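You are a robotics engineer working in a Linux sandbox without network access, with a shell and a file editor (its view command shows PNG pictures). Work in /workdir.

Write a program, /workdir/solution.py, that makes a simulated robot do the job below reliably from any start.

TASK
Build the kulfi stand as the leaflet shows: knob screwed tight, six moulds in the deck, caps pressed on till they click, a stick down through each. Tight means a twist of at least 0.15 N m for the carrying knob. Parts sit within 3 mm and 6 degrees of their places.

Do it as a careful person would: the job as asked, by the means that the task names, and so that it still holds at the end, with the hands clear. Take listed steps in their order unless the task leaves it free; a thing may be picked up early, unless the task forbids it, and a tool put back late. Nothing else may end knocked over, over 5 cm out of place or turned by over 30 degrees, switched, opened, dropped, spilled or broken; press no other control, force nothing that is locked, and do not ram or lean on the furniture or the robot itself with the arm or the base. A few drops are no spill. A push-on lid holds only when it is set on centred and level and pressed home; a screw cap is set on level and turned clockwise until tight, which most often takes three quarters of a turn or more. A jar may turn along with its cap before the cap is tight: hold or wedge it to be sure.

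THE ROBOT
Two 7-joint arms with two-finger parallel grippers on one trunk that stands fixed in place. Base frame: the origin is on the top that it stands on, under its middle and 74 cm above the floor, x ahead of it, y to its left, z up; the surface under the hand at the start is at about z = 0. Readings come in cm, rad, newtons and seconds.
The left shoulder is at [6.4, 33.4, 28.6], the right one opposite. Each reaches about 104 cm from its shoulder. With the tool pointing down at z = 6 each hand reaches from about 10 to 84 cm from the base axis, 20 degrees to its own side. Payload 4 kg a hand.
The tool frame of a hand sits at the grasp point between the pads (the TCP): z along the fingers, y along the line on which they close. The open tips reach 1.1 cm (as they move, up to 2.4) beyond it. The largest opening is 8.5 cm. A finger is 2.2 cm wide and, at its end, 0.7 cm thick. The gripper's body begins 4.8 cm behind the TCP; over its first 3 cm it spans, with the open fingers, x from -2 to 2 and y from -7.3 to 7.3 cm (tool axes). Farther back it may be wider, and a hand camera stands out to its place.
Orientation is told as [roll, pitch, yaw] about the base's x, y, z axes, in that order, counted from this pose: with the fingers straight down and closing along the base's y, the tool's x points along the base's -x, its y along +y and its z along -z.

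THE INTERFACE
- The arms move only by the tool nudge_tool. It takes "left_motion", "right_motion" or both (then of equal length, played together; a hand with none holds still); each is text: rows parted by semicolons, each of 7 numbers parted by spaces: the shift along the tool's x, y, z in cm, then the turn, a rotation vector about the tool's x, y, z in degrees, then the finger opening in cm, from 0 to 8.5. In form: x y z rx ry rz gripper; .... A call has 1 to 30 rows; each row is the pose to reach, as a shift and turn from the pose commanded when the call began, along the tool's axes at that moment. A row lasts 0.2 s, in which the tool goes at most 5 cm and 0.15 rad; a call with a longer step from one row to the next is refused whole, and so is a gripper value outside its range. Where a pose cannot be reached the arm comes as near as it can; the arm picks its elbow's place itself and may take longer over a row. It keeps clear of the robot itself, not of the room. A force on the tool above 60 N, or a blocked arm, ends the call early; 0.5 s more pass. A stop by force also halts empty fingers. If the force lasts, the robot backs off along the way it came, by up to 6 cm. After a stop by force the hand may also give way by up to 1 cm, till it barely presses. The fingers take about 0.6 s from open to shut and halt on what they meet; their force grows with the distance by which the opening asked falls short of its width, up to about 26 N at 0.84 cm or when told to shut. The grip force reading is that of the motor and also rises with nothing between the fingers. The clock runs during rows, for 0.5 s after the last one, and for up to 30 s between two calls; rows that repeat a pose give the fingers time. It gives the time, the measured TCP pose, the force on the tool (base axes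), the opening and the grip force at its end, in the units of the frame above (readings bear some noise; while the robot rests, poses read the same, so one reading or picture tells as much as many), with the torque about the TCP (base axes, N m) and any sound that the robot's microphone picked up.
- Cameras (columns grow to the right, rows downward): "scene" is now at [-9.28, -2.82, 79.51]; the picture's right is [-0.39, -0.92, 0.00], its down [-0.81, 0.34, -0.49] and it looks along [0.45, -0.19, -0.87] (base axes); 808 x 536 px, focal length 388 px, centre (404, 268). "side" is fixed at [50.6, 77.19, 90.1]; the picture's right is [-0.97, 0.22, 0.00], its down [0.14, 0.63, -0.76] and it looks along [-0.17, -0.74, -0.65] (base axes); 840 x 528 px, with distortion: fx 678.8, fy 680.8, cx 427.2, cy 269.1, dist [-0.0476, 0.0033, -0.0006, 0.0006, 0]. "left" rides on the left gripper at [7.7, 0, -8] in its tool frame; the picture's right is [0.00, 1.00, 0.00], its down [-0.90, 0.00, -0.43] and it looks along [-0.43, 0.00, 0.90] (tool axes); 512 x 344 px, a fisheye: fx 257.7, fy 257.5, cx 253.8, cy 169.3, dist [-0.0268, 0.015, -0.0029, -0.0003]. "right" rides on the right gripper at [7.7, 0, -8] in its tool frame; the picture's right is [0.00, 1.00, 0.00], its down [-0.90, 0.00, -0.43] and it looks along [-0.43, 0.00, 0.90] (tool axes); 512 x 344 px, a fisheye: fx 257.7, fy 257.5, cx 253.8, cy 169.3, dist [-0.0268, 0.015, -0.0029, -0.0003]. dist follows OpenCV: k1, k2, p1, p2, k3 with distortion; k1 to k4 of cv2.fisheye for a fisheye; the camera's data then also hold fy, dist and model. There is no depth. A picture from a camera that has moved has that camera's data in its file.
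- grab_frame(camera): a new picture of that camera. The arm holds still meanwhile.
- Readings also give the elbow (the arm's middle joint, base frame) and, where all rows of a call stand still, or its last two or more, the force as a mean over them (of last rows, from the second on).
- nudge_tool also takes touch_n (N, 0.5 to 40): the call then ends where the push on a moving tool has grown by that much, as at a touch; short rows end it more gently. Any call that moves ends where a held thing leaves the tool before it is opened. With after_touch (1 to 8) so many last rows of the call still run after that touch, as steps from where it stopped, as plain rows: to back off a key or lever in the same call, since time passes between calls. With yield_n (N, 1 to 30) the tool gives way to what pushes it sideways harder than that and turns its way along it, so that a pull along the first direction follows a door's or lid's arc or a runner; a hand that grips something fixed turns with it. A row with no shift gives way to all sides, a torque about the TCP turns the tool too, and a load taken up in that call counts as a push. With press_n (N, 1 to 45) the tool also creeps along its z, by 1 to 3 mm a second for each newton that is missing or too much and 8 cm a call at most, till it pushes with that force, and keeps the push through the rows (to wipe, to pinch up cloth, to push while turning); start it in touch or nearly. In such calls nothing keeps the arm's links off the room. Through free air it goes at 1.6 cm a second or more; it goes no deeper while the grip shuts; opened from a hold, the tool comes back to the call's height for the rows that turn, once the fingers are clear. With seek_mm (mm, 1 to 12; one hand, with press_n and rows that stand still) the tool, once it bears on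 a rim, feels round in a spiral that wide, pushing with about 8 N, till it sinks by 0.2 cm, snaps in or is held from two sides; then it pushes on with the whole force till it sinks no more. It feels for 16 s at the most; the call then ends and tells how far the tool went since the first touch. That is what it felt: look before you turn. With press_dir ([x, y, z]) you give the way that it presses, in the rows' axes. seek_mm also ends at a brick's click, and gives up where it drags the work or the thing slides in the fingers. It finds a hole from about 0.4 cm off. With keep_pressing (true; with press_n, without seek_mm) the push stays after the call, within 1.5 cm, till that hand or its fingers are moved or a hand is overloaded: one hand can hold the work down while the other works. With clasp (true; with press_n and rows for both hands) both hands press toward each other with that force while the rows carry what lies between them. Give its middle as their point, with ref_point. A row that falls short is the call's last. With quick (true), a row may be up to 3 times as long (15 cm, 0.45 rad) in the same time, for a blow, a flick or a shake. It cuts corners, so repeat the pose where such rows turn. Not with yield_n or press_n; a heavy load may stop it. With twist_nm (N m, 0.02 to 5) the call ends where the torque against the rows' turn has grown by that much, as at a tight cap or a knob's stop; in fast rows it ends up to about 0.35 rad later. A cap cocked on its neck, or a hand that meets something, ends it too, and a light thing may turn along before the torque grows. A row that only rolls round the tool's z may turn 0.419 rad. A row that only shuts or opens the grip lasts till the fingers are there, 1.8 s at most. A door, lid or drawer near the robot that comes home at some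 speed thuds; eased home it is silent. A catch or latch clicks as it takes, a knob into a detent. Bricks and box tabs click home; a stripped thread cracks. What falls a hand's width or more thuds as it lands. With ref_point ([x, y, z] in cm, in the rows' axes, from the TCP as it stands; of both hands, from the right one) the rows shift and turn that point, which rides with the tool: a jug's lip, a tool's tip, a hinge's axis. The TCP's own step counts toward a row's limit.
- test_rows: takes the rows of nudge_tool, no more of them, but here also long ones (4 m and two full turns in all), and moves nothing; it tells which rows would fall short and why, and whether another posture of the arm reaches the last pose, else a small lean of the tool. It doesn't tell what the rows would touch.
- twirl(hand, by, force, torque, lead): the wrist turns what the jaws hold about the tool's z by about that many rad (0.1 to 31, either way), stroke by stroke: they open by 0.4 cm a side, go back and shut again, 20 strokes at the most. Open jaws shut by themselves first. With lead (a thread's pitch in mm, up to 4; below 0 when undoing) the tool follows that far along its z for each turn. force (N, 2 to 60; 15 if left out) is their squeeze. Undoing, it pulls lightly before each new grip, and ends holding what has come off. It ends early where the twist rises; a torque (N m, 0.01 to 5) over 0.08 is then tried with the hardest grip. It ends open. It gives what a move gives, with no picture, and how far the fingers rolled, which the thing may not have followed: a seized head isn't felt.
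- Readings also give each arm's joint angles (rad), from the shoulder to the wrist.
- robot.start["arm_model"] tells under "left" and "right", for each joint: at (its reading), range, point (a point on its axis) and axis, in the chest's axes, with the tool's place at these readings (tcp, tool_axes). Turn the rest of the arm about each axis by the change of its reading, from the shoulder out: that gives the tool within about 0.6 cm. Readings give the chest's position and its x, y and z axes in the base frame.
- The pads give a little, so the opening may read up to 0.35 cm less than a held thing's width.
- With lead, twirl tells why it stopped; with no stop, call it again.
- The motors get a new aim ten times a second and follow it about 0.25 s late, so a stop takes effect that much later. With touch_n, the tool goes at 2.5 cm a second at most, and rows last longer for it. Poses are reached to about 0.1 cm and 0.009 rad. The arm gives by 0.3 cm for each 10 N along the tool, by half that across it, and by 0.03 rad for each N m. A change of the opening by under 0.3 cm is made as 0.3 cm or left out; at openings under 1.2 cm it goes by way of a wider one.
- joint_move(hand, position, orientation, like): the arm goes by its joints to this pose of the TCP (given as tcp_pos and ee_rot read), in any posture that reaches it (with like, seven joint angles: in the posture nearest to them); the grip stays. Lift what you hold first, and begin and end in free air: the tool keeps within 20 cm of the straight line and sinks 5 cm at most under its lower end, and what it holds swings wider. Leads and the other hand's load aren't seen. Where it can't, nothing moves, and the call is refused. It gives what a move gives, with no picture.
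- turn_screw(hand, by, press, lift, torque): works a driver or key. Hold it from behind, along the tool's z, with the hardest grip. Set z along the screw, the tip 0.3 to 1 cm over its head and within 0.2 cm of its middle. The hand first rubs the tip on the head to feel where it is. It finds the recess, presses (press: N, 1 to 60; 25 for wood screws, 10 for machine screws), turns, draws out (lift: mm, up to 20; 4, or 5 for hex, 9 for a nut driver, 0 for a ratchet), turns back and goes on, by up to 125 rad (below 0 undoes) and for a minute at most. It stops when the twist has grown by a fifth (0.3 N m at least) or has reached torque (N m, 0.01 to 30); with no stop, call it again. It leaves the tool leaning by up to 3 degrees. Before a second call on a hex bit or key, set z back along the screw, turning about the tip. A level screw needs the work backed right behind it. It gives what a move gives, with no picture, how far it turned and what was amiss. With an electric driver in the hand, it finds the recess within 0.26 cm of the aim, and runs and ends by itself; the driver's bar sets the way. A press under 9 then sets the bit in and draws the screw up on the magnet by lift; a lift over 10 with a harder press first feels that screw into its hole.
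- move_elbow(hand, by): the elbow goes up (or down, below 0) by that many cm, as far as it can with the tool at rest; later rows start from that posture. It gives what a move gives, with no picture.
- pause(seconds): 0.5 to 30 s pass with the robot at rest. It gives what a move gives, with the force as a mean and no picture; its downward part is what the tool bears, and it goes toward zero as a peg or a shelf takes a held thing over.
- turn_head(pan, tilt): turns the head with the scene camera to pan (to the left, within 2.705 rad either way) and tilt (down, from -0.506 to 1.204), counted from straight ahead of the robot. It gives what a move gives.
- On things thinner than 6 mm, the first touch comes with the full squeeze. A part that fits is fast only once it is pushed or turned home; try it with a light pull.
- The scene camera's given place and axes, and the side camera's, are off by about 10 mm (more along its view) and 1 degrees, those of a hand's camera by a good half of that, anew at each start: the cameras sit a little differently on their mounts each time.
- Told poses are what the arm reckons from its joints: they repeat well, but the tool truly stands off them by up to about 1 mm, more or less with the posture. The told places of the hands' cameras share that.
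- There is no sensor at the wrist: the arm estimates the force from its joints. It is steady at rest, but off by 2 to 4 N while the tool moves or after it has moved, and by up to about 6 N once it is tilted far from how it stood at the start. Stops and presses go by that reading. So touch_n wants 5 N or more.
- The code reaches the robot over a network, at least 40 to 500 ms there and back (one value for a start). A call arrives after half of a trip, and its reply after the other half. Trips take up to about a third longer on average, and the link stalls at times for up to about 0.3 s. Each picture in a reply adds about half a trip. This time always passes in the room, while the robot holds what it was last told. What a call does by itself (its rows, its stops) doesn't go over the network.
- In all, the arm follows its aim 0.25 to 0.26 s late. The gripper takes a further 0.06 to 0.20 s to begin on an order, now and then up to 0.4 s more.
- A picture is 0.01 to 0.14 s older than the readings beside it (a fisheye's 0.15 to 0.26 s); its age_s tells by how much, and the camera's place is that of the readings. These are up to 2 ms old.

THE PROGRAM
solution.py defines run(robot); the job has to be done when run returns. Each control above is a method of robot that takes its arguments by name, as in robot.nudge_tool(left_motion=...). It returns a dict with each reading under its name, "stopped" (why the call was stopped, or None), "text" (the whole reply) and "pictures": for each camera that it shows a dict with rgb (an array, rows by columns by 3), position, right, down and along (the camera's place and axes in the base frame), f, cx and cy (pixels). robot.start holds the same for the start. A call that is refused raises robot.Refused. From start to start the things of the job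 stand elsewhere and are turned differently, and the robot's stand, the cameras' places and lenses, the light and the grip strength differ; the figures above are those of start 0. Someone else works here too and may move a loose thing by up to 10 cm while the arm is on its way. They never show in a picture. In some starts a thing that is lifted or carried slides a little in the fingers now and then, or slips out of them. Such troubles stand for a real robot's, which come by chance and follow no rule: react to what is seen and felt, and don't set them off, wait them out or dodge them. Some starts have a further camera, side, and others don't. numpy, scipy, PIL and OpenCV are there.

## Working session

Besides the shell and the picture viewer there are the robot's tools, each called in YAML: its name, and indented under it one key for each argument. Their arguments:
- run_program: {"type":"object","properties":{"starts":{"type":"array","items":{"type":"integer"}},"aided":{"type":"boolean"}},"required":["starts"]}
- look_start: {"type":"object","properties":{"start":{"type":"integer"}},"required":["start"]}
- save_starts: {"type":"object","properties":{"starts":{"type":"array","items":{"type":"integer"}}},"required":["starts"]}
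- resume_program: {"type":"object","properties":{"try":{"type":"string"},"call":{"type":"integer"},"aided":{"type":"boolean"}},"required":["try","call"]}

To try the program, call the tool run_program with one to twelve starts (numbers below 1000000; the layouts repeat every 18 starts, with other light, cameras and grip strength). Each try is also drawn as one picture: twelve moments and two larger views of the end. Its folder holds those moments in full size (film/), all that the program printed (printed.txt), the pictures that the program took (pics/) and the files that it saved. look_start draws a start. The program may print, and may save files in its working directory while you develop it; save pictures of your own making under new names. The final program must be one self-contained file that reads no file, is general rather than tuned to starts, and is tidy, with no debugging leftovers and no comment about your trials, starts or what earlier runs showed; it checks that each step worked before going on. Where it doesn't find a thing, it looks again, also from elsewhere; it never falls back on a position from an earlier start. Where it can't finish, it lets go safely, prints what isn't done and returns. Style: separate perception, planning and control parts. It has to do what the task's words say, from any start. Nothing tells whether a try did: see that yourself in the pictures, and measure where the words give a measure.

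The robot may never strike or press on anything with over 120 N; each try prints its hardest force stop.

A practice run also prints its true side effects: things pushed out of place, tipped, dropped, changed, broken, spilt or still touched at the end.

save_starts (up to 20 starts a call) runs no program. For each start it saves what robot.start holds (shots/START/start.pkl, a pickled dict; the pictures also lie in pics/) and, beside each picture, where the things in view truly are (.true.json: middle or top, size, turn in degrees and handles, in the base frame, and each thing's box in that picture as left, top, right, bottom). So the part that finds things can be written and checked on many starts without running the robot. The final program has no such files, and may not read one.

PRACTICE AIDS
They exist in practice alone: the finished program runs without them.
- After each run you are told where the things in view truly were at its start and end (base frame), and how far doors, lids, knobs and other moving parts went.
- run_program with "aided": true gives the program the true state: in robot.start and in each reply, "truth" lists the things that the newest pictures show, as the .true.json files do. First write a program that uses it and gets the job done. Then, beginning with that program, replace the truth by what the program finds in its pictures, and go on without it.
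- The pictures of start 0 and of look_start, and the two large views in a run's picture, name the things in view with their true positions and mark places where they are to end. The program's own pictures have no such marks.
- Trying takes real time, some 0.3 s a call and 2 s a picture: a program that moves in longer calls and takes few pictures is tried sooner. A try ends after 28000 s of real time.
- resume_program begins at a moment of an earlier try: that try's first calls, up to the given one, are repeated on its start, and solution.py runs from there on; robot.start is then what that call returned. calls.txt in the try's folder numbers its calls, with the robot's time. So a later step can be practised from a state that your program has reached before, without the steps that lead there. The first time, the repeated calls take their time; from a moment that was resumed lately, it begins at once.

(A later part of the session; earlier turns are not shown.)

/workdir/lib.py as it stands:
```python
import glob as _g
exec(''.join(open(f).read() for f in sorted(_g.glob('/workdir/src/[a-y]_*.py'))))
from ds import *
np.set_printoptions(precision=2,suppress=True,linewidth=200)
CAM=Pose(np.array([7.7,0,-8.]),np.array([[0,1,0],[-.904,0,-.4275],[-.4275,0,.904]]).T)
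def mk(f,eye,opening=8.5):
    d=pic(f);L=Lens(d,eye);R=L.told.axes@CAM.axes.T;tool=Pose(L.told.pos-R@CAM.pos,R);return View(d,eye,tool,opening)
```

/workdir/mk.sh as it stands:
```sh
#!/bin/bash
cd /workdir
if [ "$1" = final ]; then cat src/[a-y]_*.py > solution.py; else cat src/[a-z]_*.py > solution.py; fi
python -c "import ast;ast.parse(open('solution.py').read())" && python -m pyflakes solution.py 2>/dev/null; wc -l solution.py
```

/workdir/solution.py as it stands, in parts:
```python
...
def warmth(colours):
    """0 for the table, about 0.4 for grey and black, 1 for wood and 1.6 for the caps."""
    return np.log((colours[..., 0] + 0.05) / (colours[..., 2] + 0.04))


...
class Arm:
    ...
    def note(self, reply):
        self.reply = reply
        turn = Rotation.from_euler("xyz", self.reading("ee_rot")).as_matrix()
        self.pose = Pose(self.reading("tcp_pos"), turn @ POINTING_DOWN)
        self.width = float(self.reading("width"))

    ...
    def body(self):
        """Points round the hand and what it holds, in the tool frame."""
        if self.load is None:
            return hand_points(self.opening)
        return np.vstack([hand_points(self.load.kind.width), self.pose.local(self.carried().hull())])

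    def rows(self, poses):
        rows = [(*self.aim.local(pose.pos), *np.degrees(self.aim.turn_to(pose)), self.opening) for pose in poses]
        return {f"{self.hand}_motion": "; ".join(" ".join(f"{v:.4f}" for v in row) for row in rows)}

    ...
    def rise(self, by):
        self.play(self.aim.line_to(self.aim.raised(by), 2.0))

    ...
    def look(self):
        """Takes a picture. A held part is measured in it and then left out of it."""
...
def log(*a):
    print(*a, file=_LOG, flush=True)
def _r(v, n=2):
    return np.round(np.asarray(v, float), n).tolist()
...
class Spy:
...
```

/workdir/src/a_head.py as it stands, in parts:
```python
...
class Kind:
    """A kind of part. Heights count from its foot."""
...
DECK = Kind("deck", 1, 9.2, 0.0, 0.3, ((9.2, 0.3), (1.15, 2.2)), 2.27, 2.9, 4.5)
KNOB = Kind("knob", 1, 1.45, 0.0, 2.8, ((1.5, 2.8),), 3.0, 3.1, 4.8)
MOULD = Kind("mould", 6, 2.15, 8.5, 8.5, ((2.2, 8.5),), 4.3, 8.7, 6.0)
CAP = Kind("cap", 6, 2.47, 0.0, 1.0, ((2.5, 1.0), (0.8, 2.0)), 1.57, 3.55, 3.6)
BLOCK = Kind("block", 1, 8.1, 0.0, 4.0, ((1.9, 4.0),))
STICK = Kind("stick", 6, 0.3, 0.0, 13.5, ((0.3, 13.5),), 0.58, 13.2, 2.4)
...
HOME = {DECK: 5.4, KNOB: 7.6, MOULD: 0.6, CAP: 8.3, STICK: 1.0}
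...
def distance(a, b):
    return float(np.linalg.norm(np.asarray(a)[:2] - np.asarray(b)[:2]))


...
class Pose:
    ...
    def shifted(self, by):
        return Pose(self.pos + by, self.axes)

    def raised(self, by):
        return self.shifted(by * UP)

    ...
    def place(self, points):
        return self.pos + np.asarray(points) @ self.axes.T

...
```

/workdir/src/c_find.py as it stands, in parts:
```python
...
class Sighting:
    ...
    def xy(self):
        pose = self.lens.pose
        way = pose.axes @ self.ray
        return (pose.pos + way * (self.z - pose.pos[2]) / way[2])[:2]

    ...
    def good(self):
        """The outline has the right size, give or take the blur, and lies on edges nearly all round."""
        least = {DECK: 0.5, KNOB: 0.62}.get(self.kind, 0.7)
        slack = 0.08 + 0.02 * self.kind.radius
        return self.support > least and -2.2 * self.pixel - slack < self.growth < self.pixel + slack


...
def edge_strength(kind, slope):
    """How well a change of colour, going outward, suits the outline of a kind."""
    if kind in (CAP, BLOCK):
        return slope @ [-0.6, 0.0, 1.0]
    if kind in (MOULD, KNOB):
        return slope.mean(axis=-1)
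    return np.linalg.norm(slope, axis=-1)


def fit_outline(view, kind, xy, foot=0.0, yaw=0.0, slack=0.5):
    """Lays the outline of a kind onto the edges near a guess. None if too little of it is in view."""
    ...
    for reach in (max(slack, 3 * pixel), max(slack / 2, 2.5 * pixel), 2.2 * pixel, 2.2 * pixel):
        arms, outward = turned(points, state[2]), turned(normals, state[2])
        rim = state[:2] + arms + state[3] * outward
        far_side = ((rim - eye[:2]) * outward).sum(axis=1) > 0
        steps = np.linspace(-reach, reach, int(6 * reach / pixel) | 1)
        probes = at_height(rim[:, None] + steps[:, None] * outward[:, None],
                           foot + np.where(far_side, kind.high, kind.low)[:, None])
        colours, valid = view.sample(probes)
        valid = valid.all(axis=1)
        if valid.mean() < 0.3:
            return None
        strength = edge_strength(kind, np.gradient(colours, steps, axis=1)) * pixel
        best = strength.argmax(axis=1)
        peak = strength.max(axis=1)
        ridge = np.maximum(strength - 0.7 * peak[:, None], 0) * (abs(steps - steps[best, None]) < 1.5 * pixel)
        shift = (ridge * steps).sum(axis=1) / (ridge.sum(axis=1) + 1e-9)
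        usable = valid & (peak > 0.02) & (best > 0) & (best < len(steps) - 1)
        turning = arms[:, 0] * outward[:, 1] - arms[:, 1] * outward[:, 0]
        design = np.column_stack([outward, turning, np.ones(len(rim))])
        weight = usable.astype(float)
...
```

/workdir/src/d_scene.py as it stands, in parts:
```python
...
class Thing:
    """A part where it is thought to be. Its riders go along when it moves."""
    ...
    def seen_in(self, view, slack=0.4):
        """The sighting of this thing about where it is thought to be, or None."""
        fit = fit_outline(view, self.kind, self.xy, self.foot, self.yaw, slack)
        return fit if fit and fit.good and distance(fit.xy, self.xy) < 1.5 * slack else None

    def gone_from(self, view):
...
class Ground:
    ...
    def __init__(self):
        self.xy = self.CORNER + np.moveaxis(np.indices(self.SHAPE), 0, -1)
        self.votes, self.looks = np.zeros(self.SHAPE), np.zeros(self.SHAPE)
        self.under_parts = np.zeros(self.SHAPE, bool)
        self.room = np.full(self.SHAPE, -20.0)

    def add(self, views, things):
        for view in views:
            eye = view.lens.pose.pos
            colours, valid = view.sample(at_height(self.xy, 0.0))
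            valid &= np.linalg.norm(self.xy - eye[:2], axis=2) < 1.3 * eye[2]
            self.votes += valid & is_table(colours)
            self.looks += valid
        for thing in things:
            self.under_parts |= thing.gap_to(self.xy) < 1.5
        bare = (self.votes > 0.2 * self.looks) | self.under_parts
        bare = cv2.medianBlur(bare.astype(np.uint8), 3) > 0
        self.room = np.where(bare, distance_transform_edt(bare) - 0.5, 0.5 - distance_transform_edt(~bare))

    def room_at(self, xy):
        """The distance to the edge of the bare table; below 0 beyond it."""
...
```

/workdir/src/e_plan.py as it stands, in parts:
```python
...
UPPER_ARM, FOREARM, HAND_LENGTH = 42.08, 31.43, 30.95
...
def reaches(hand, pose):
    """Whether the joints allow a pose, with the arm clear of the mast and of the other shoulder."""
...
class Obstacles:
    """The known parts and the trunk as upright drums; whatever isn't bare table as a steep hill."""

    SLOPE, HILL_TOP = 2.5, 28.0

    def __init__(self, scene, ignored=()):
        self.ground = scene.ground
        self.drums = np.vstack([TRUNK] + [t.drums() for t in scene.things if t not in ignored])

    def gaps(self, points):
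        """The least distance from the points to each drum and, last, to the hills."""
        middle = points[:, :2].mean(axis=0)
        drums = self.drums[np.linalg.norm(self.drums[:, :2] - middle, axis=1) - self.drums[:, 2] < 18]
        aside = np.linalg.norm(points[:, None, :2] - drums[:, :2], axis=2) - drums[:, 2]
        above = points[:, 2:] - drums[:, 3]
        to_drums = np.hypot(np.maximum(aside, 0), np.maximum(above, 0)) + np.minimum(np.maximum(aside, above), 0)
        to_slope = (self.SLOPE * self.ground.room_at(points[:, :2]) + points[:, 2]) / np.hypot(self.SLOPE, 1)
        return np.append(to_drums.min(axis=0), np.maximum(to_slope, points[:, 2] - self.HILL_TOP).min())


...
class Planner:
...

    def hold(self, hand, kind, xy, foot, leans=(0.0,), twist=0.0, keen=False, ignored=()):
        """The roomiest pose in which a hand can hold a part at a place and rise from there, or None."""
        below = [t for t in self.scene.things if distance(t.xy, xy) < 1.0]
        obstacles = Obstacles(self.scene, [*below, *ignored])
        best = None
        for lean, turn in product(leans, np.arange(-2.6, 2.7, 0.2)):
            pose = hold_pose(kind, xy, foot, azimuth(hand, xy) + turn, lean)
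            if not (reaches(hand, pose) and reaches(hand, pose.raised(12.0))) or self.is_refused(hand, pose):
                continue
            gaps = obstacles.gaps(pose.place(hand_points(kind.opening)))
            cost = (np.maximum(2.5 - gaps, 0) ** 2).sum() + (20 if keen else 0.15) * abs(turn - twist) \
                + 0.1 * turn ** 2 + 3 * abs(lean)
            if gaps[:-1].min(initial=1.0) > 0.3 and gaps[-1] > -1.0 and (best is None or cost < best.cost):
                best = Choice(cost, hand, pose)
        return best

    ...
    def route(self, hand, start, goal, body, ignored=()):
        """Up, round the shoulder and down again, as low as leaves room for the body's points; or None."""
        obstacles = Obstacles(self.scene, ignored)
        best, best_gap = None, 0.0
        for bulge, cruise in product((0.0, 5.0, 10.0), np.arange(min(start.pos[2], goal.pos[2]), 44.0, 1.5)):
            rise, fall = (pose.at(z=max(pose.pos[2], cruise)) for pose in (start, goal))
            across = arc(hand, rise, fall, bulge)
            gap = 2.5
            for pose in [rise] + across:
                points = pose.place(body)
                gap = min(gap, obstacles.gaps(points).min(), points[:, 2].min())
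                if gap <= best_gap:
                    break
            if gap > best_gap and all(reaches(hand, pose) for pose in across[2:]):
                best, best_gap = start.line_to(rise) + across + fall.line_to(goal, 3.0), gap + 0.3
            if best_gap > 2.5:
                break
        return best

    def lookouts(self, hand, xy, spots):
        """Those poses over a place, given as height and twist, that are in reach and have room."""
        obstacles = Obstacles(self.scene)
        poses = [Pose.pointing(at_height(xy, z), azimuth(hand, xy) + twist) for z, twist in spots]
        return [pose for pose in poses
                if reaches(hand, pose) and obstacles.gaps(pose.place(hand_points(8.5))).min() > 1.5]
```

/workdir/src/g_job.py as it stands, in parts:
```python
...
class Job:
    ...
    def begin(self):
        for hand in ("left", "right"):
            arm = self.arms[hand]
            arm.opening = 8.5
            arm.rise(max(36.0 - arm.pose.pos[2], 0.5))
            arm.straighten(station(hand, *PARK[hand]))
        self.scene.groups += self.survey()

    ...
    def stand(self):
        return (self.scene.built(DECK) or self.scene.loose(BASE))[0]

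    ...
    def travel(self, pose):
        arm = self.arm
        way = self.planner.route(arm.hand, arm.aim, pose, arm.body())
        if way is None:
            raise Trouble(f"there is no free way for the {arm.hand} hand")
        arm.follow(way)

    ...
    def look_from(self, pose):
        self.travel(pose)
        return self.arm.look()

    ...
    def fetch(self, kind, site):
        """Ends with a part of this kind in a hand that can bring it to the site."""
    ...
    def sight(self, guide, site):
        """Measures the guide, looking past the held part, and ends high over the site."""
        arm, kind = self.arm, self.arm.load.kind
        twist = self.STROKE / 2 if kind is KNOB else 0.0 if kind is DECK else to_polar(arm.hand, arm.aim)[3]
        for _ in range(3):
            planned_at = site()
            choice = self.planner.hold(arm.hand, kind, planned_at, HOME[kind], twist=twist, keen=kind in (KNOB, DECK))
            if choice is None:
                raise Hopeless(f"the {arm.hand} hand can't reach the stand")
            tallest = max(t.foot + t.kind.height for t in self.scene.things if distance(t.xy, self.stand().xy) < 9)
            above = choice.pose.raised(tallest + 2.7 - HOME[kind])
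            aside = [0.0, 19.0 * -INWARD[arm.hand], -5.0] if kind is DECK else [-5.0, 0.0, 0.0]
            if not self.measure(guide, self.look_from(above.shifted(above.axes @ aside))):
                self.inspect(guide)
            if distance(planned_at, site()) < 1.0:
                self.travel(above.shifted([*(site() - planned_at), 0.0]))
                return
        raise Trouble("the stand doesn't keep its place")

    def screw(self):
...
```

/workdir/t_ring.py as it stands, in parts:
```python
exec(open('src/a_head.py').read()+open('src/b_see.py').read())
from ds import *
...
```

View /workdir/v/a.png

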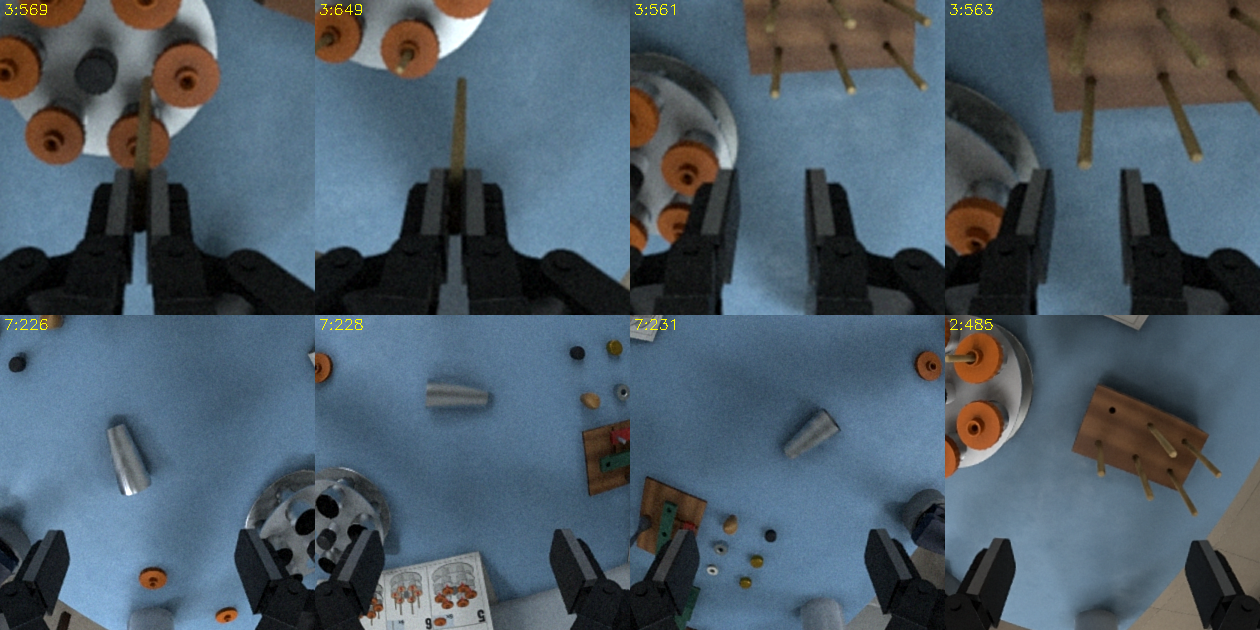

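```bash
cd /workdir && cat > ed.py <<'EOF'
def sub(f, a, b, n=1):
    f='/workdir/src/'+f;s=open(f).read()
    assert s.count(a)>=1, (f,a)
    open(f,'w').write(s.replace(a,b,n))
def between(f,a,b,new):
    f='/workdir/src/'+f;s=open(f).read()
    i=s.index(a);j=s.index(b,i) if b else len(s)
    open(f,'w').write(s[:i]+new+s[j:])
EOF
python - <<'EOF'
from ed import *
sub('a_head.py','KNOB = Kind("knob", 1, 1.45, 0.0, 2.8,','KNOB = Kind("knob", 1, 1.45, 0.3, 2.65,')
sub('c_find.py','''    if kind in (CAP, BLOCK):
        return slope @ [-0.6, 0.0, 1.0]
    if kind in (MOULD, KNOB):
        return slope.mean(axis=-1)
''','''    bluer, brighter = slope @ [-0.6, 0.0, 1.0], slope.mean(axis=-1)
    if kind in (CAP, BLOCK):
        return bluer
    if kind is MOULD:
        return brighter
    if kind is KNOB:
        return np.maximum(bluer, brighter)
''')
sub('c_find.py','''        valid = valid.all(axis=1)
''','''        valid = valid.all(axis=1)
        if kind is CAP:
            valid &= warmth(colours[:, -1]) < 1.2
''')
sub('c_find.py',"least = {DECK: 0.5, KNOB: 0.62}.get(self.kind, 0.7)","least = {DECK: 0.45, KNOB: 0.58}.get(self.kind, 0.7)")
sub('d_scene.py','''        fit = fit_outline(view, self.kind, self.xy, self.foot, self.yaw, slack)
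        return fit if fit and fit.good and distance(fit.xy, self.xy) < 1.5 * slack else None
''','''        turns = np.linspace(-0.32, 0.32, 9) if self.kind is DECK else [0.0]
        fits = [fit_outline(view, self.kind, self.xy, self.foot, self.yaw + turn, slack) for turn in turns]
        fits = [fit for fit in fits if fit and fit.good and distance(fit.xy, self.xy) < 1.5 * slack]
        return max(fits, key=lambda fit: fit.support, default=None)
''')
sub('d_scene.py','''        self.room = np.full(self.SHAPE, -20.0)
''','''        self.room = np.full(self.SHAPE, -20.0)
        self.far_edge = 0.0
''')
sub('d_scene.py','''0.5 - distance_transform_edt(~bare))
''','''0.5 - distance_transform_edt(~bare))
        self.far_edge = np.percentile((self.xy[..., 0] * bare).max(axis=0)[bare.any(axis=0)], 90)
''')
sub('e_plan.py','''    """The known parts and the trunk as upright drums; whatever isn't bare table as a steep hill."""
''','''    """The known parts and the trunk as upright drums, whatever isn't bare table as a steep hill, and a wall behind."""
''')
sub('e_plan.py','''        """The least distance from the points to each drum and, last, to the hills."""''','''        """The least distance from the points to the wall, to each drum and, last, to the hills."""''')
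sub('e_plan.py','''        return np.append(to_drums.min(axis=0), np.maximum(to_slope, points[:, 2] - self.HILL_TOP).min())
''','''        to_hills = np.maximum(to_slope, points[:, 2] - self.HILL_TOP).min()
        return np.array([self.ground.far_edge - 2.0 - points[:, 0].max(), *to_drums.min(axis=0), to_hills])
''')
sub('e_plan.py','''    def hold(self, hand,''','''    def allows(self, hand, pose):
        """Whether the arm reaches a pose with its wrist clear of the wall."""
        return reaches(hand, pose) and pose.place([0, 0, -HAND_LENGTH])[0] < self.scene.ground.far_edge - 11.0

    def hold(self, hand,''')
sub('e_plan.py',"if not (reaches(hand, pose) and reaches(hand, pose.raised(12.0)))","if not (self.allows(hand, pose) and reaches(hand, pose.raised(12.0)))")
sub('e_plan.py',"all(reaches(hand, pose) for pose in across[2:])","all(self.allows(hand, pose) for pose in across[2:])")
sub('e_plan.py',"if reaches(hand, pose) and obstacles","if self.allows(hand, pose) and obstacles")
sub('g_job.py','''                self.travel(above.shifted([*(site() - planned_at), 0.0]))
''','''                self.travel(above.shifted([*(site() - planned_at), 0.0]))
                if arm.slid:
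                    arm.look()
''')
EOF
cat > x_drop.py <<'EOF'

def run(robot):
    try: _run(robot)
    except Exception:
        log(_tb.format_exc()); raise
def _run(robot):
    job = Job(Spy(robot)); job.begin()
    rng = np.random.default_rng(int(abs(robot.start["left_tcp_pos"][0]) * 100))
    base = job.stand()
    for kind in (CAP, STICK, MOULD, KNOB, CAP, STICK, MOULD, CAP, CAP):
      try:
        job.fetch(kind, base.xy)
        arm = job.arm
        goal = job.planner.hold(arm.hand, kind, base.xy, HOME[kind]).pose.raised(13 - HOME[kind])
        way = job.planner.route(arm.hand, arm.aim, goal, arm.body())
        k = max(int(len(way) * rng.uniform(.25, .7)), 1)
        r1 = arm.rows(way[:k]); arm.opening = kind.width + 1.0; r2 = arm.rows(way[k:k + 3]); key = list(r1)[0]
        arm.load = None
        arm.note(arm.robot.nudge_tool(**{key: r1[key] + "; " + r2[key]})); arm.aim = arm.pose
        log("   # DROP", kind.name, _r(way[k].pos), "foot", _r(way[k].pos[2] - kind.grip))
        arm.rise(6.0)
        job.lost = Thing(kind, way[k].pos[:2]); arm.opening = 8.5
        def search():
            for pose in job.planner.lookouts(arm.hand, job.lost.xy, ((24, 0.0), (30, 2.0), (30, -2.0))): job.look_from(pose)
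        search()
      except (Trouble, Hopeless) as e:
        log("!!", e); job.arm.load = None; job.arm.rise(8.0)
EOF
./mk.sh && cat x_drop.py >> solution.py
```

```text
1573 solution.py
```

run_program:
  starts: [1,13,14,15,16,17]
  aided: true

```text
start 1: the program crashed; ended at 17 s after 4 calls; force stops 0; side effects: none; picture: runs/014_start1/film.png
truly, at the start (base frame, cm): kulfi stand base middle [34.9, -19.8, 4.4], turned -89.0 degrees; six-hole deck middle [45.3, 6.9, 1.1], turned -91.0 degrees; kulfi mould middle [9.7, -12.1, 4.3], turned 161.0 degrees; bamboo stick middle [39.4, -38.8, 7.4], turned 96.0 degrees; kulfi mould middle [48.5, -12.6, 4.3], turned 166.0 degrees; bamboo stick middle [39.8, -43.2, 7.4], turned 96.0 degrees; kulfi mould middle [29.6, 5.4, 4.3], turned -44.0 degrees; bamboo stick middle [40.2, -47.7, 7.4], turned 96.0 degrees; kulfi mould middle [27.8, -4.0, 4.3], turned 117.0 degrees; bamboo stick middle [43.3, -38.4, 7.4], turned 96.0 degrees; kulfi mould middle [28.5, -36.4, 4.3], turned -134.0 degrees; bamboo stick middle [43.8, -42.8, 7.4], turned 96.0 degrees; kulfi mould middle [10.9, -1.9, 4.3], turned -61.0 degrees; bamboo stick middle [44.2, -47.3, 7.4], turned 96.0 degrees; carrying knob middle [12.4, -42.6, 1.4], turned 106.0 degrees; mould cap middle [50.9, -31.3, 1.0], turned 93.0 degrees
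truly, at the end (base frame, cm): kulfi stand base middle [34.9, -19.8, 4.4], turned -89.0 degrees; six-hole deck middle [45.3, 6.9, 1.1], turned -91.0 degrees; kulfi mould middle [9.7, -12.1, 4.3], turned 161.0 degrees; bamboo stick middle [39.4, -38.8, 7.4], turned 96.0 degrees; kulfi mould middle [48.5, -12.6, 4.3], turned 166.0 degrees; bamboo stick middle [39.8, -43.2, 7.4], turned 96.0 degrees; kulfi mould middle [29.6, 5.4, 4.3], turned -44.0 degrees; bamboo stick middle [40.2, -47.7, 7.4], turned 96.0 degrees; kulfi mould middle [27.8, -4.0, 4.3], turned 117.0 degrees; bamboo stick middle [43.3, -38.4, 7.4], turned 96.0 degrees; kulfi mould middle [28.5, -36.4, 4.3], turned -134.0 degrees; bamboo stick middle [43.8, -42.8, 7.4], turned 96.0 degrees; kulfi mould middle [10.9, -1.9, 4.3], turned -61.0 degrees; bamboo stick middle [44.2, -47.3, 7.4], turned 96.0 degrees; carrying knob middle [12.4, -42.6, 1.4], turned 106.0 degrees; mould cap middle [50.9, -31.3, 1.0], turned 93.0 degrees
Traceback (most recent call last):
  File "solution.py", line 1576, in run
    try: _run(robot)
         ~~~~^^^^^^^
  File "solution.py", line 1580, in _run
    job = Job(Spy(robot)); job.begin()
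                           ~~~~~~~~~^^
  File "solution.py", line 1183, in begin
    self.scene.groups += self.survey()
                         ~~~~~~~~~~~^^
  File "solution.py", line 1557, in _survey2
    return _survey(self)
  File "solution.py", line 1271, in survey
    self.change_to(hand)
    ~~~~~~~~~~~~~~^^^^^^
  File "solution.py", line 1248, in change_to
    self.park()
    ~~~~~~~~~^^
  File "solution.py", line 1244, in park
    self.travel(station(self.arm.hand, *PARK[self.arm.hand]))
    ~~~~~~~~~~~^^^^^^^^^^^^^^^^^^^^^^^^^^^^^^^^^^^^^^^^^^^^^^
  File "solution.py", line 1240, in travel
    raise Trouble(f"there is no free way for the {arm.hand} hand")
<run_path>.Trouble: there is no free way for the right hand

start 13: the program crashed; ended at 16 s after 4 calls; force stops 0; side effects: none; picture: runs/014_start13/film.png
truly, at the start (base frame, cm): kulfi stand base middle [37.8, -38.0, 4.4], turned -90.0 degrees; six-hole deck middle [47.8, -8.2, 1.1], turned -93.0 degrees; kulfi mould middle [19.4, -29.3, 4.3], turned -176.0 degrees; bamboo stick middle [46.9, -58.9, 7.4], turned 94.0 degrees; kulfi mould middle [29.7, -14.7, 4.3], turned -24.0 degrees; bamboo stick middle [47.2, -63.4, 7.4], turned 94.0 degrees; kulfi mould middle [12.4, -8.8, 4.3], turned -84.0 degrees; bamboo stick middle [47.5, -67.9, 7.4], turned 94.0 degrees; kulfi mould middle [22.6, -35.9, 4.3], turned 166.0 degrees; bamboo stick middle [50.9, -58.6, 7.4], turned 94.0 degrees; kulfi mould middle [43.5, -22.6, 4.3], turned 102.0 degrees; bamboo stick middle [51.2, -63.1, 7.4], turned 94.0 degrees; kulfi mould middle [30.7, -24.0, 4.3], turned -11.0 degrees; bamboo stick middle [51.5, -67.6, 7.4], turned 94.0 degrees; carrying knob middle [12.0, -42.4, 1.4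], turned -128.0 degrees; mould cap middle [39.9, -62.1, 1.0], turned 71.0 degrees
truly, at the end (base frame, cm): kulfi stand base middle [37.8, -38.0, 4.4], turned -90.0 degrees; six-hole deck middle [47.8, -8.2, 1.1], turned -93.0 degrees; kulfi mould middle [19.4, -29.3, 4.3], turned -176.0 degrees; bamboo stick middle [46.9, -58.9, 7.4], turned 94.0 degrees; kulfi mould middle [29.7, -14.7, 4.3], turned -24.0 degrees; bamboo stick middle [47.2, -63.4, 7.4], turned 94.0 degrees; kulfi mould middle [12.4, -8.8, 4.3], turned -84.0 degrees; bamboo stick middle [47.5, -67.9, 7.4], turned 94.0 degrees; kulfi mould middle [22.6, -35.9, 4.3], turned 166.0 degrees; bamboo stick middle [50.9, -58.6, 7.4], turned 94.0 degrees; kulfi mould middle [43.5, -22.6, 4.3], turned 102.0 degrees; bamboo stick middle [51.2, -63.1, 7.4], turned 94.0 degrees; kulfi mould middle [30.7, -24.0, 4.3], turned -11.0 degrees; bamboo stick middle [51.5, -67.6, 7.4], turned 94.0 degrees; carrying knob middle [12.0, -42.4, 1.4], turned -128.0 degrees; mould cap middle [39.9, -62.1, 1.0], turned 71.0 degrees
Traceback (most recent call last):
  File "solution.py", line 1576, in run
    try: _run(robot)
         ~~~~^^^^^^^
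  File "solution.py", line 1580, in _run
    job = Job(Spy(robot)); job.begin()
                           ~~~~~~~~~^^
  File "solution.py", line 1183, in begin
    self.scene.groups += self.survey()
                         ~~~~~~~~~~~^^
  File "solution.py", line 1557, in _survey2
    return _survey(self)
  File "solution.py", line 1271, in survey
    self.change_to(hand)
    ~~~~~~~~~~~~~~^^^^^^
  File "solution.py", line 1248, in change_to
    self.park()
    ~~~~~~~~~^^
  File "solution.py", line 1244, in park
    self.travel(station(self.arm.hand, *PARK[self.arm.hand]))
    ~~~~~~~~~~~^^^^^^^^^^^^^^^^^^^^^^^^^^^^^^^^^^^^^^^^^^^^^^
  File "solution.py", line 1240, in travel
    raise Trouble(f"there is no free way for the {arm.hand} hand")
<run_path>.Trouble: there is no free way for the right hand

start 14: the program crashed; ended at 17 s after 4 calls; force stops 0; side effects: none; picture: runs/014_start14/film.png
truly, at the start (base frame, cm): kulfi stand base middle [41.0, -25.0, 4.4], turned -82.0 degrees; six-hole deck middle [43.0, 0.1, 1.1], turned -62.0 degrees; kulfi mould middle [17.5, -13.6, 4.3], turned -32.0 degrees; bamboo stick middle [38.3, -40.5, 7.4], turned 76.0 degrees; kulfi mould middle [13.6, -24.4, 4.3], turned 48.0 degrees; bamboo stick middle [37.2, -44.8, 7.4], turned 76.0 degrees; kulfi mould middle [26.2, -34.1, 4.3], turned -71.0 degrees; bamboo stick middle [36.1, -49.2, 7.4], turned 76.0 degrees; kulfi mould middle [24.0, 0.9, 4.3], turned -113.0 degrees; bamboo stick middle [42.2, -41.4, 7.4], turned 76.0 degrees; kulfi mould middle [21.3, -25.9, 4.3], turned -175.0 degrees; bamboo stick middle [41.1, -45.8, 7.4], turned 76.0 degrees; kulfi mould middle [15.4, 7.6, 4.3], turned 135.0 degrees; bamboo stick middle [40.0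, -50.2, 7.4], turned 76.0 degrees; carrying knob middle [49.4, -47.6, 1.4], turned -13.0 degrees; mould cap middle [16.1, -38.1, 1.0], turned -115.0 degrees
truly, at the end (base frame, cm): kulfi stand base middle [41.0, -25.0, 4.4], turned -82.0 degrees; six-hole deck middle [43.0, 0.1, 1.1], turned -62.0 degrees; kulfi mould middle [17.5, -13.6, 4.3], turned -32.0 degrees; bamboo stick middle [38.3, -40.5, 7.4], turned 76.0 degrees; kulfi mould middle [13.6, -24.4, 4.3], turned 48.0 degrees; bamboo stick middle [37.2, -44.8, 7.4], turned 76.0 degrees; kulfi mould middle [26.2, -34.1, 4.3], turned -71.0 degrees; bamboo stick middle [36.1, -49.2, 7.4], turned 76.0 degrees; kulfi mould middle [24.0, 0.9, 4.3], turned -113.0 degrees; bamboo stick middle [42.2, -41.4, 7.4], turned 76.0 degrees; kulfi mould middle [21.3, -25.9, 4.3], turned -175.0 degrees; bamboo stick middle [41.1, -45.8, 7.4], turned 76.0 degrees; kulfi mould middle [15.4, 7.6, 4.3], turned 135.0 degrees; bamboo stick middle [40.0, -50.2, 7.4], turned 76.0 degrees; carrying knob middle [49.4, -47.6, 1.4], turned -13.0 degrees; mould cap middle [16.1, -38.1, 1.0], turned -115.0 degrees
Traceback (most recent call last):
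  File "solution.py", line 1576, in run
    try: _run(robot)
         ~~~~^^^^^^^
  File "solution.py", line 1580, in _run
    job = Job(Spy(robot)); job.begin()
                           ~~~~~~~~~^^
  File "solution.py", line 1183, in begin
    self.scene.groups += self.survey()
                         ~~~~~~~~~~~^^
  File "solution.py", line 1557, in _survey2
    return _survey(self)
  File "solution.py", line 1271, in survey
    self.change_to(hand)
    ~~~~~~~~~~~~~~^^^^^^
  File "solution.py", line 1248, in change_to
    self.park()
    ~~~~~~~~~^^
  File "solution.py", line 1244, in park
    self.travel(station(self.arm.hand, *PARK[self.arm.hand]))
    ~~~~~~~~~~~^^^^^^^^^^^^^^^^^^^^^^^^^^^^^^^^^^^^^^^^^^^^^^
  File "solution.py", line 1240, in travel
    raise Trouble(f"there is no free way for the {arm.hand} hand")
<run_path>.Trouble: there is no free way for the right hand

start 15: the program crashed; ended at 19 s after 4 calls; force stops 0; side effects: none; picture: runs/014_start15/film.png
truly, at the start (base frame, cm): kulfi stand base middle [37.8, -18.0, 4.4], turned -90.0 degrees; six-hole deck middle [46.8, 11.5, 1.1], turned -90.0 degrees; kulfi mould middle [21.3, -14.2, 4.3], turned -147.0 degrees; bamboo stick middle [40.9, -40.5, 7.4], turned 80.0 degrees; kulfi mould middle [20.0, -3.5, 4.3], turned -162.0 degrees; bamboo stick middle [40.1, -44.9, 7.4], turned 80.0 degrees; kulfi mould middle [9.6, 7.2, 4.3], turned -125.0 degrees; bamboo stick middle [39.3, -49.3, 7.4], turned 80.0 degrees; kulfi mould middle [30.6, 5.3, 4.3], turned -152.0 degrees; bamboo stick middle [44.8, -41.2, 7.4], turned 80.0 degrees; kulfi mould middle [32.7, 18.0, 4.3], turned -54.0 degrees; bamboo stick middle [44.0, -45.6, 7.4], turned 80.0 degrees;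 kulfi mould middle [11.6, 16.5, 4.3], turned -19.0 degrees; bamboo stick middle [43.3, -50.0, 7.4], turned 80.0 degrees; carrying knob middle [55.3, -46.3, 1.4], turned 162.0 degrees; mould cap middle [16.5, -34.8, 1.0], turned -80.0 degrees
truly, at the end (base frame, cm): kulfi stand base middle [37.8, -18.0, 4.4], turned -90.0 degrees; six-hole deck middle [46.8, 11.5, 1.1], turned -90.0 degrees; kulfi mould middle [21.3, -14.2, 4.3], turned -147.0 degrees; bamboo stick middle [40.9, -40.5, 7.4], turned 80.0 degrees; kulfi mould middle [20.0, -3.5, 4.3], turned -162.0 degrees; bamboo stick middle [40.1, -44.9, 7.4], turned 80.0 degrees; kulfi mould middle [9.6, 7.2, 4.3], turned -125.0 degrees; bamboo stick middle [39.3, -49.3, 7.4], turned 80.0 degrees; kulfi mould middle [30.6, 5.3, 4.3], turned -152.0 degrees; bamboo stick middle [44.8, -41.2, 7.4], turned 80.0 degrees; kulfi mould middle [32.7, 18.0, 4.3], turned -54.0 degrees; bamboo stick middle [44.0, -45.6, 7.4], turned 80.0 degrees; kulfi mould middle [11.6, 16.5, 4.3], turned -19.0 degrees; bamboo stick middle [43.3, -50.0, 7.4], turned 80.0 degrees; carrying knob middle [55.3, -46.3, 1.4], turned 162.0 degrees; mould cap middle [16.5, -34.8, 1.0], turned -80.0 degrees
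Traceback (most recent call last):
  File "solution.py", line 1576, in run
    try: _run(robot)
         ~~~~^^^^^^^
  File "solution.py", line 1580, in _run
    job = Job(Spy(robot)); job.begin()
                           ~~~~~~~~~^^
  File "solution.py", line 1183, in begin
    self.scene.groups += self.survey()
                         ~~~~~~~~~~~^^
  File "solution.py", line 1557, in _survey2
    return _survey(self)
  File "solution.py", line 1271, in survey
    self.change_to(hand)
    ~~~~~~~~~~~~~~^^^^^^
  File "solution.py", line 1248, in change_to
    self.park()
    ~~~~~~~~~^^
  File "solution.py", line 1244, in park
    self.travel(station(self.arm.hand, *PARK[self.arm.hand]))
    ~~~~~~~~~~~^^^^^^^^^^^^^^^^^^^^^^^^^^^^^^^^^^^^^^^^^^^^^^
  File "solution.py", line 1240, in travel
    raise Trouble(f"there is no free way for the {arm.hand} hand")
<run_path>.Trouble: there is no free way for the right hand

start 16: the program crashed; ended at 18 s after 4 calls; force stops 0; side effects: none; picture: runs/014_start16/film.png
truly, at the start (base frame, cm): kulfi stand base middle [41.2, -14.3, 4.4], turned 95.0 degrees; six-hole deck middle [48.5, 12.2, 1.1], turned -92.0 degrees; kulfi mould middle [31.5, 4.5, 4.3], turned -117.0 degrees; bamboo stick middle [42.6, -35.9, 7.4], turned 100.0 degrees; kulfi mould middle [19.2, -10.8, 4.3], turned -15.0 degrees; bamboo stick middle [43.4, -40.3, 7.4], turned 100.0 degrees; kulfi mould middle [13.7, 3.1, 4.3], turned -69.0 degrees; bamboo stick middle [44.1, -44.8, 7.4], turned 100.0 degrees; kulfi mould middle [13.5, -20.8, 4.3], turned -144.0 degrees; bamboo stick middle [46.6, -35.2, 7.4], turned 100.0 degrees; kulfi mould middle [23.9, 0.7, 4.3], turned -93.0 degrees; bamboo stick middle [47.3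, -39.7, 7.4], turned 100.0 degrees; kulfi mould middle [27.7, 18.6, 4.3], turned 167.0 degrees; bamboo stick middle [48.1, -44.1, 7.4], turned 100.0 degrees; carrying knob middle [21.2, -27.1, 1.4], turned 75.0 degrees; mould cap middle [31.7, -30.3, 1.0], turned 144.0 degrees
truly, at the end (base frame, cm): kulfi stand base middle [41.2, -14.3, 4.4], turned 95.0 degrees; six-hole deck middle [48.5, 12.2, 1.1], turned -92.0 degrees; kulfi mould middle [31.5, 4.5, 4.3], turned -117.0 degrees; bamboo stick middle [42.6, -35.9, 7.4], turned 100.0 degrees; kulfi mould middle [19.2, -10.8, 4.3], turned -15.0 degrees; bamboo stick middle [43.4, -40.3, 7.4], turned 100.0 degrees; kulfi mould middle [13.7, 3.1, 4.3], turned -69.0 degrees; bamboo stick middle [44.1, -44.8, 7.4], turned 100.0 degrees; kulfi mould middle [13.5, -20.8, 4.3], turned -144.0 degrees; bamboo stick middle [46.6, -35.2, 7.4], turned 100.0 degrees; kulfi mould middle [23.9, 0.7, 4.3], turned -93.0 degrees; bamboo stick middle [47.3, -39.7, 7.4], turned 100.0 degrees; kulfi mould middle [27.7, 18.6, 4.3], turned 167.0 degrees; bamboo stick middle [48.1, -44.1, 7.4], turned 100.0 degrees; carrying knob middle [21.2, -27.1, 1.4], turned 75.0 degrees; mould cap middle [31.7, -30.3, 1.0], turned 144.0 degrees
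Traceback (most recent call last):
  File "solution.py", line 1576, in run
    try: _run(robot)
         ~~~~^^^^^^^
  File "solution.py", line 1580, in _run
    job = Job(Spy(robot)); job.begin()
                           ~~~~~~~~~^^
  File "solution.py", line 1183, in begin
    self.scene.groups += self.survey()
                         ~~~~~~~~~~~^^
  File "solution.py", line 1557, in _survey2
    return _survey(self)
  File "solution.py", line 1271, in survey
    self.change_to(hand)
    ~~~~~~~~~~~~~~^^^^^^
  File "solution.py", line 1248, in change_to
    self.park()
    ~~~~~~~~~^^
  File "solution.py", line 1244, in park
    self.travel(station(self.arm.hand, *PARK[self.arm.hand]))
    ~~~~~~~~~~~^^^^^^^^^^^^^^^^^^^^^^^^^^^^^^^^^^^^^^^^^^^^^^
  File "solution.py", line 1240, in travel
    raise Trouble(f"there is no free way for the {arm.hand} hand")
<run_path>.Trouble: there is no free way for the right hand

start 17: the program crashed; ended at 19 s after 4 calls; force stops 0; side effects: none; picture: runs/014_start17/film.png
truly, at the start (base frame, cm): kulfi stand base middle [41.5, 0.1, 4.4], turned 12.0 degrees; six-hole deck middle [50.3, 32.6, 1.1], turned -95.0 degrees; kulfi mould middle [28.9, 16.9, 4.3], turned -150.0 degrees; bamboo stick middle [42.5, -16.2, 7.4], turned 87.0 degrees; kulfi mould middle [29.3, 24.9, 4.3], turned 100.0 degrees; bamboo stick middle [42.3, -20.7, 7.4], turned 87.0 degrees; kulfi mould middle [16.9, 39.2, 4.3], turned -12.0 degrees; bamboo stick middle [42.1, -25.2, 7.4], turned 87.0 degrees; kulfi mould middle [8.9, 12.6, 4.3], turned -128.0 degrees; bamboo stick middle [46.5, -16.4, 7.4], turned 87.0 degrees; kulfi mould middle [8.6, 23.4, 4.3], turned 49.0 degrees; bamboo stick middle [46.3, -20.8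, 7.4], turned 87.0 degrees; kulfi mould middle [22.9, 0.4, 4.3], turned 44.0 degrees; bamboo stick middle [46.1, -25.3, 7.4], turned 87.0 degrees; carrying knob middle [28.3, -23.4, 1.4], turned -95.0 degrees; mould cap middle [11.2, -4.7, 1.0], turned 163.0 degrees
truly, at the end (base frame, cm): kulfi stand base middle [41.5, 0.1, 4.4], turned 12.0 degrees; six-hole deck middle [50.3, 32.6, 1.1], turned -95.0 degrees; kulfi mould middle [28.9, 16.9, 4.3], turned -150.0 degrees; bamboo stick middle [42.5, -16.2, 7.4], turned 87.0 degrees; kulfi mould middle [29.3, 24.9, 4.3], turned 100.0 degrees; bamboo stick middle [42.3, -20.7, 7.4], turned 87.0 degrees; kulfi mould middle [16.9, 39.2, 4.3], turned -12.0 degrees; bamboo stick middle [42.1, -25.2, 7.4], turned 87.0 degrees; kulfi mould middle [8.9, 12.6, 4.3], turned -128.0 degrees; bamboo stick middle [46.5, -16.4, 7.4], turned 87.0 degrees; kulfi mould middle [8.6, 23.4, 4.3], turned 49.0 degrees; bamboo stick middle [46.3, -20.8, 7.4], turned 87.0 degrees; kulfi mould middle [22.9, 0.4, 4.3], turned 44.0 degrees; bamboo stick middle [46.1, -25.3, 7.4], turned 87.0 degrees; carrying knob middle [28.3, -23.4, 1.4], turned -95.0 degrees; mould cap middle [11.2, -4.7, 1.0], turned 163.0 degrees
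Traceback (most recent call last):
  File "solution.py", line 1576, in run
    try: _run(robot)
         ~~~~^^^^^^^
  File "solution.py", line 1580, in _run
    job = Job(Spy(robot)); job.begin()
                           ~~~~~~~~~^^
  File "solution.py", line 1183, in begin
    self.scene.groups += self.survey()
                         ~~~~~~~~~~~^^
  File "solution.py", line 1557, in _survey2
    return _survey(self)
  File "solution.py", line 1271, in survey
    self.change_to(hand)
    ~~~~~~~~~~~~~~^^^^^^
  File "solution.py", line 1248, in change_to
    self.park()
    ~~~~~~~~~^^
  File "solution.py", line 1244, in park
    self.travel(station(self.arm.hand, *PARK[self.arm.hand]))
    ~~~~~~~~~~~^^^^^^^^^^^^^^^^^^^^^^^^^^^^^^^^^^^^^^^^^^^^^^
  File "solution.py", line 1240, in travel
    raise Trouble(f"there is no free way for the {arm.hand} hand")
<run_path>.Trouble: there is no free way for the right hand
```

```bash
cd /workdir && python - <<'EOF'
from ed import *
sub('d_scene.py',"self.far_edge = 0.0","self.far_edge = np.inf")
EOF
python t_plan.py 6 2>&1 | cut -c1-330; ./mk.sh && sed -i 's/        log(_tb.format_exc()); raise/        log(_tb.format_exc()); print("DEV CRASH", _tb.format_exc()[-150:])/' x_drop.py src/z_dev.py && ./mk.sh && cat x_drop.py >> solution.py
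```

```text
== 6 missing [] 8.7s
   deck 0.1s l[43, 27] c6 tw0.0 z16
   knob 0.2s l[45, 9] c4 tw-2.0 z16
   mould 0.9s l[37, 9] c2 tw0.0 z22; l[21, 0] c2 tw0.4 z22; l[17, 13] c2 tw0.0 z22; l[12, 0] c2 tw0.6 z22; l[25, 20] c3 tw0.0 z22; l[14, 20] c8 tw0.0 z12 LEAN-0.35>[21. 11.]; l[21, 11] c3 tw0.0 z22
   cap 3.5s l[16, -20] c3 tw0.0 z17; r[56, -33] c4 tw-1.0 z22; r[11, -9] c5 tw0.0 z7 LEAN-0.20>[21.  5.]; r[21, 5] c0 tw0.0 z17; r[22, -34] c6 tw-0.6 z16 LEAN-0.35>[21.  5.]; r[21, 5] c0 tw0.0 z17; r[5, -19] c7 tw-0.4 z7 LEAN-0.50>[21.  5.]; r[21, 5] c0 tw0.0 z17; r[26, -44] c15 tw1.8 z20 LEAN-0.65>[ 54. -35.]; NOWAY; r[54, -34]
   stick 1.0s r[40, -27] c2 tw0.0 z30; r[36, -27] c1 tw-1.4 z30; r[37, -32] c3 tw0.0 z30; r[37, -36] c1 tw0.4 z30; r[40, -31] c1 tw-1.2 z30; r[41, -36] c0 tw0.0 z30
1573 solution.py
1573 solution.py
```

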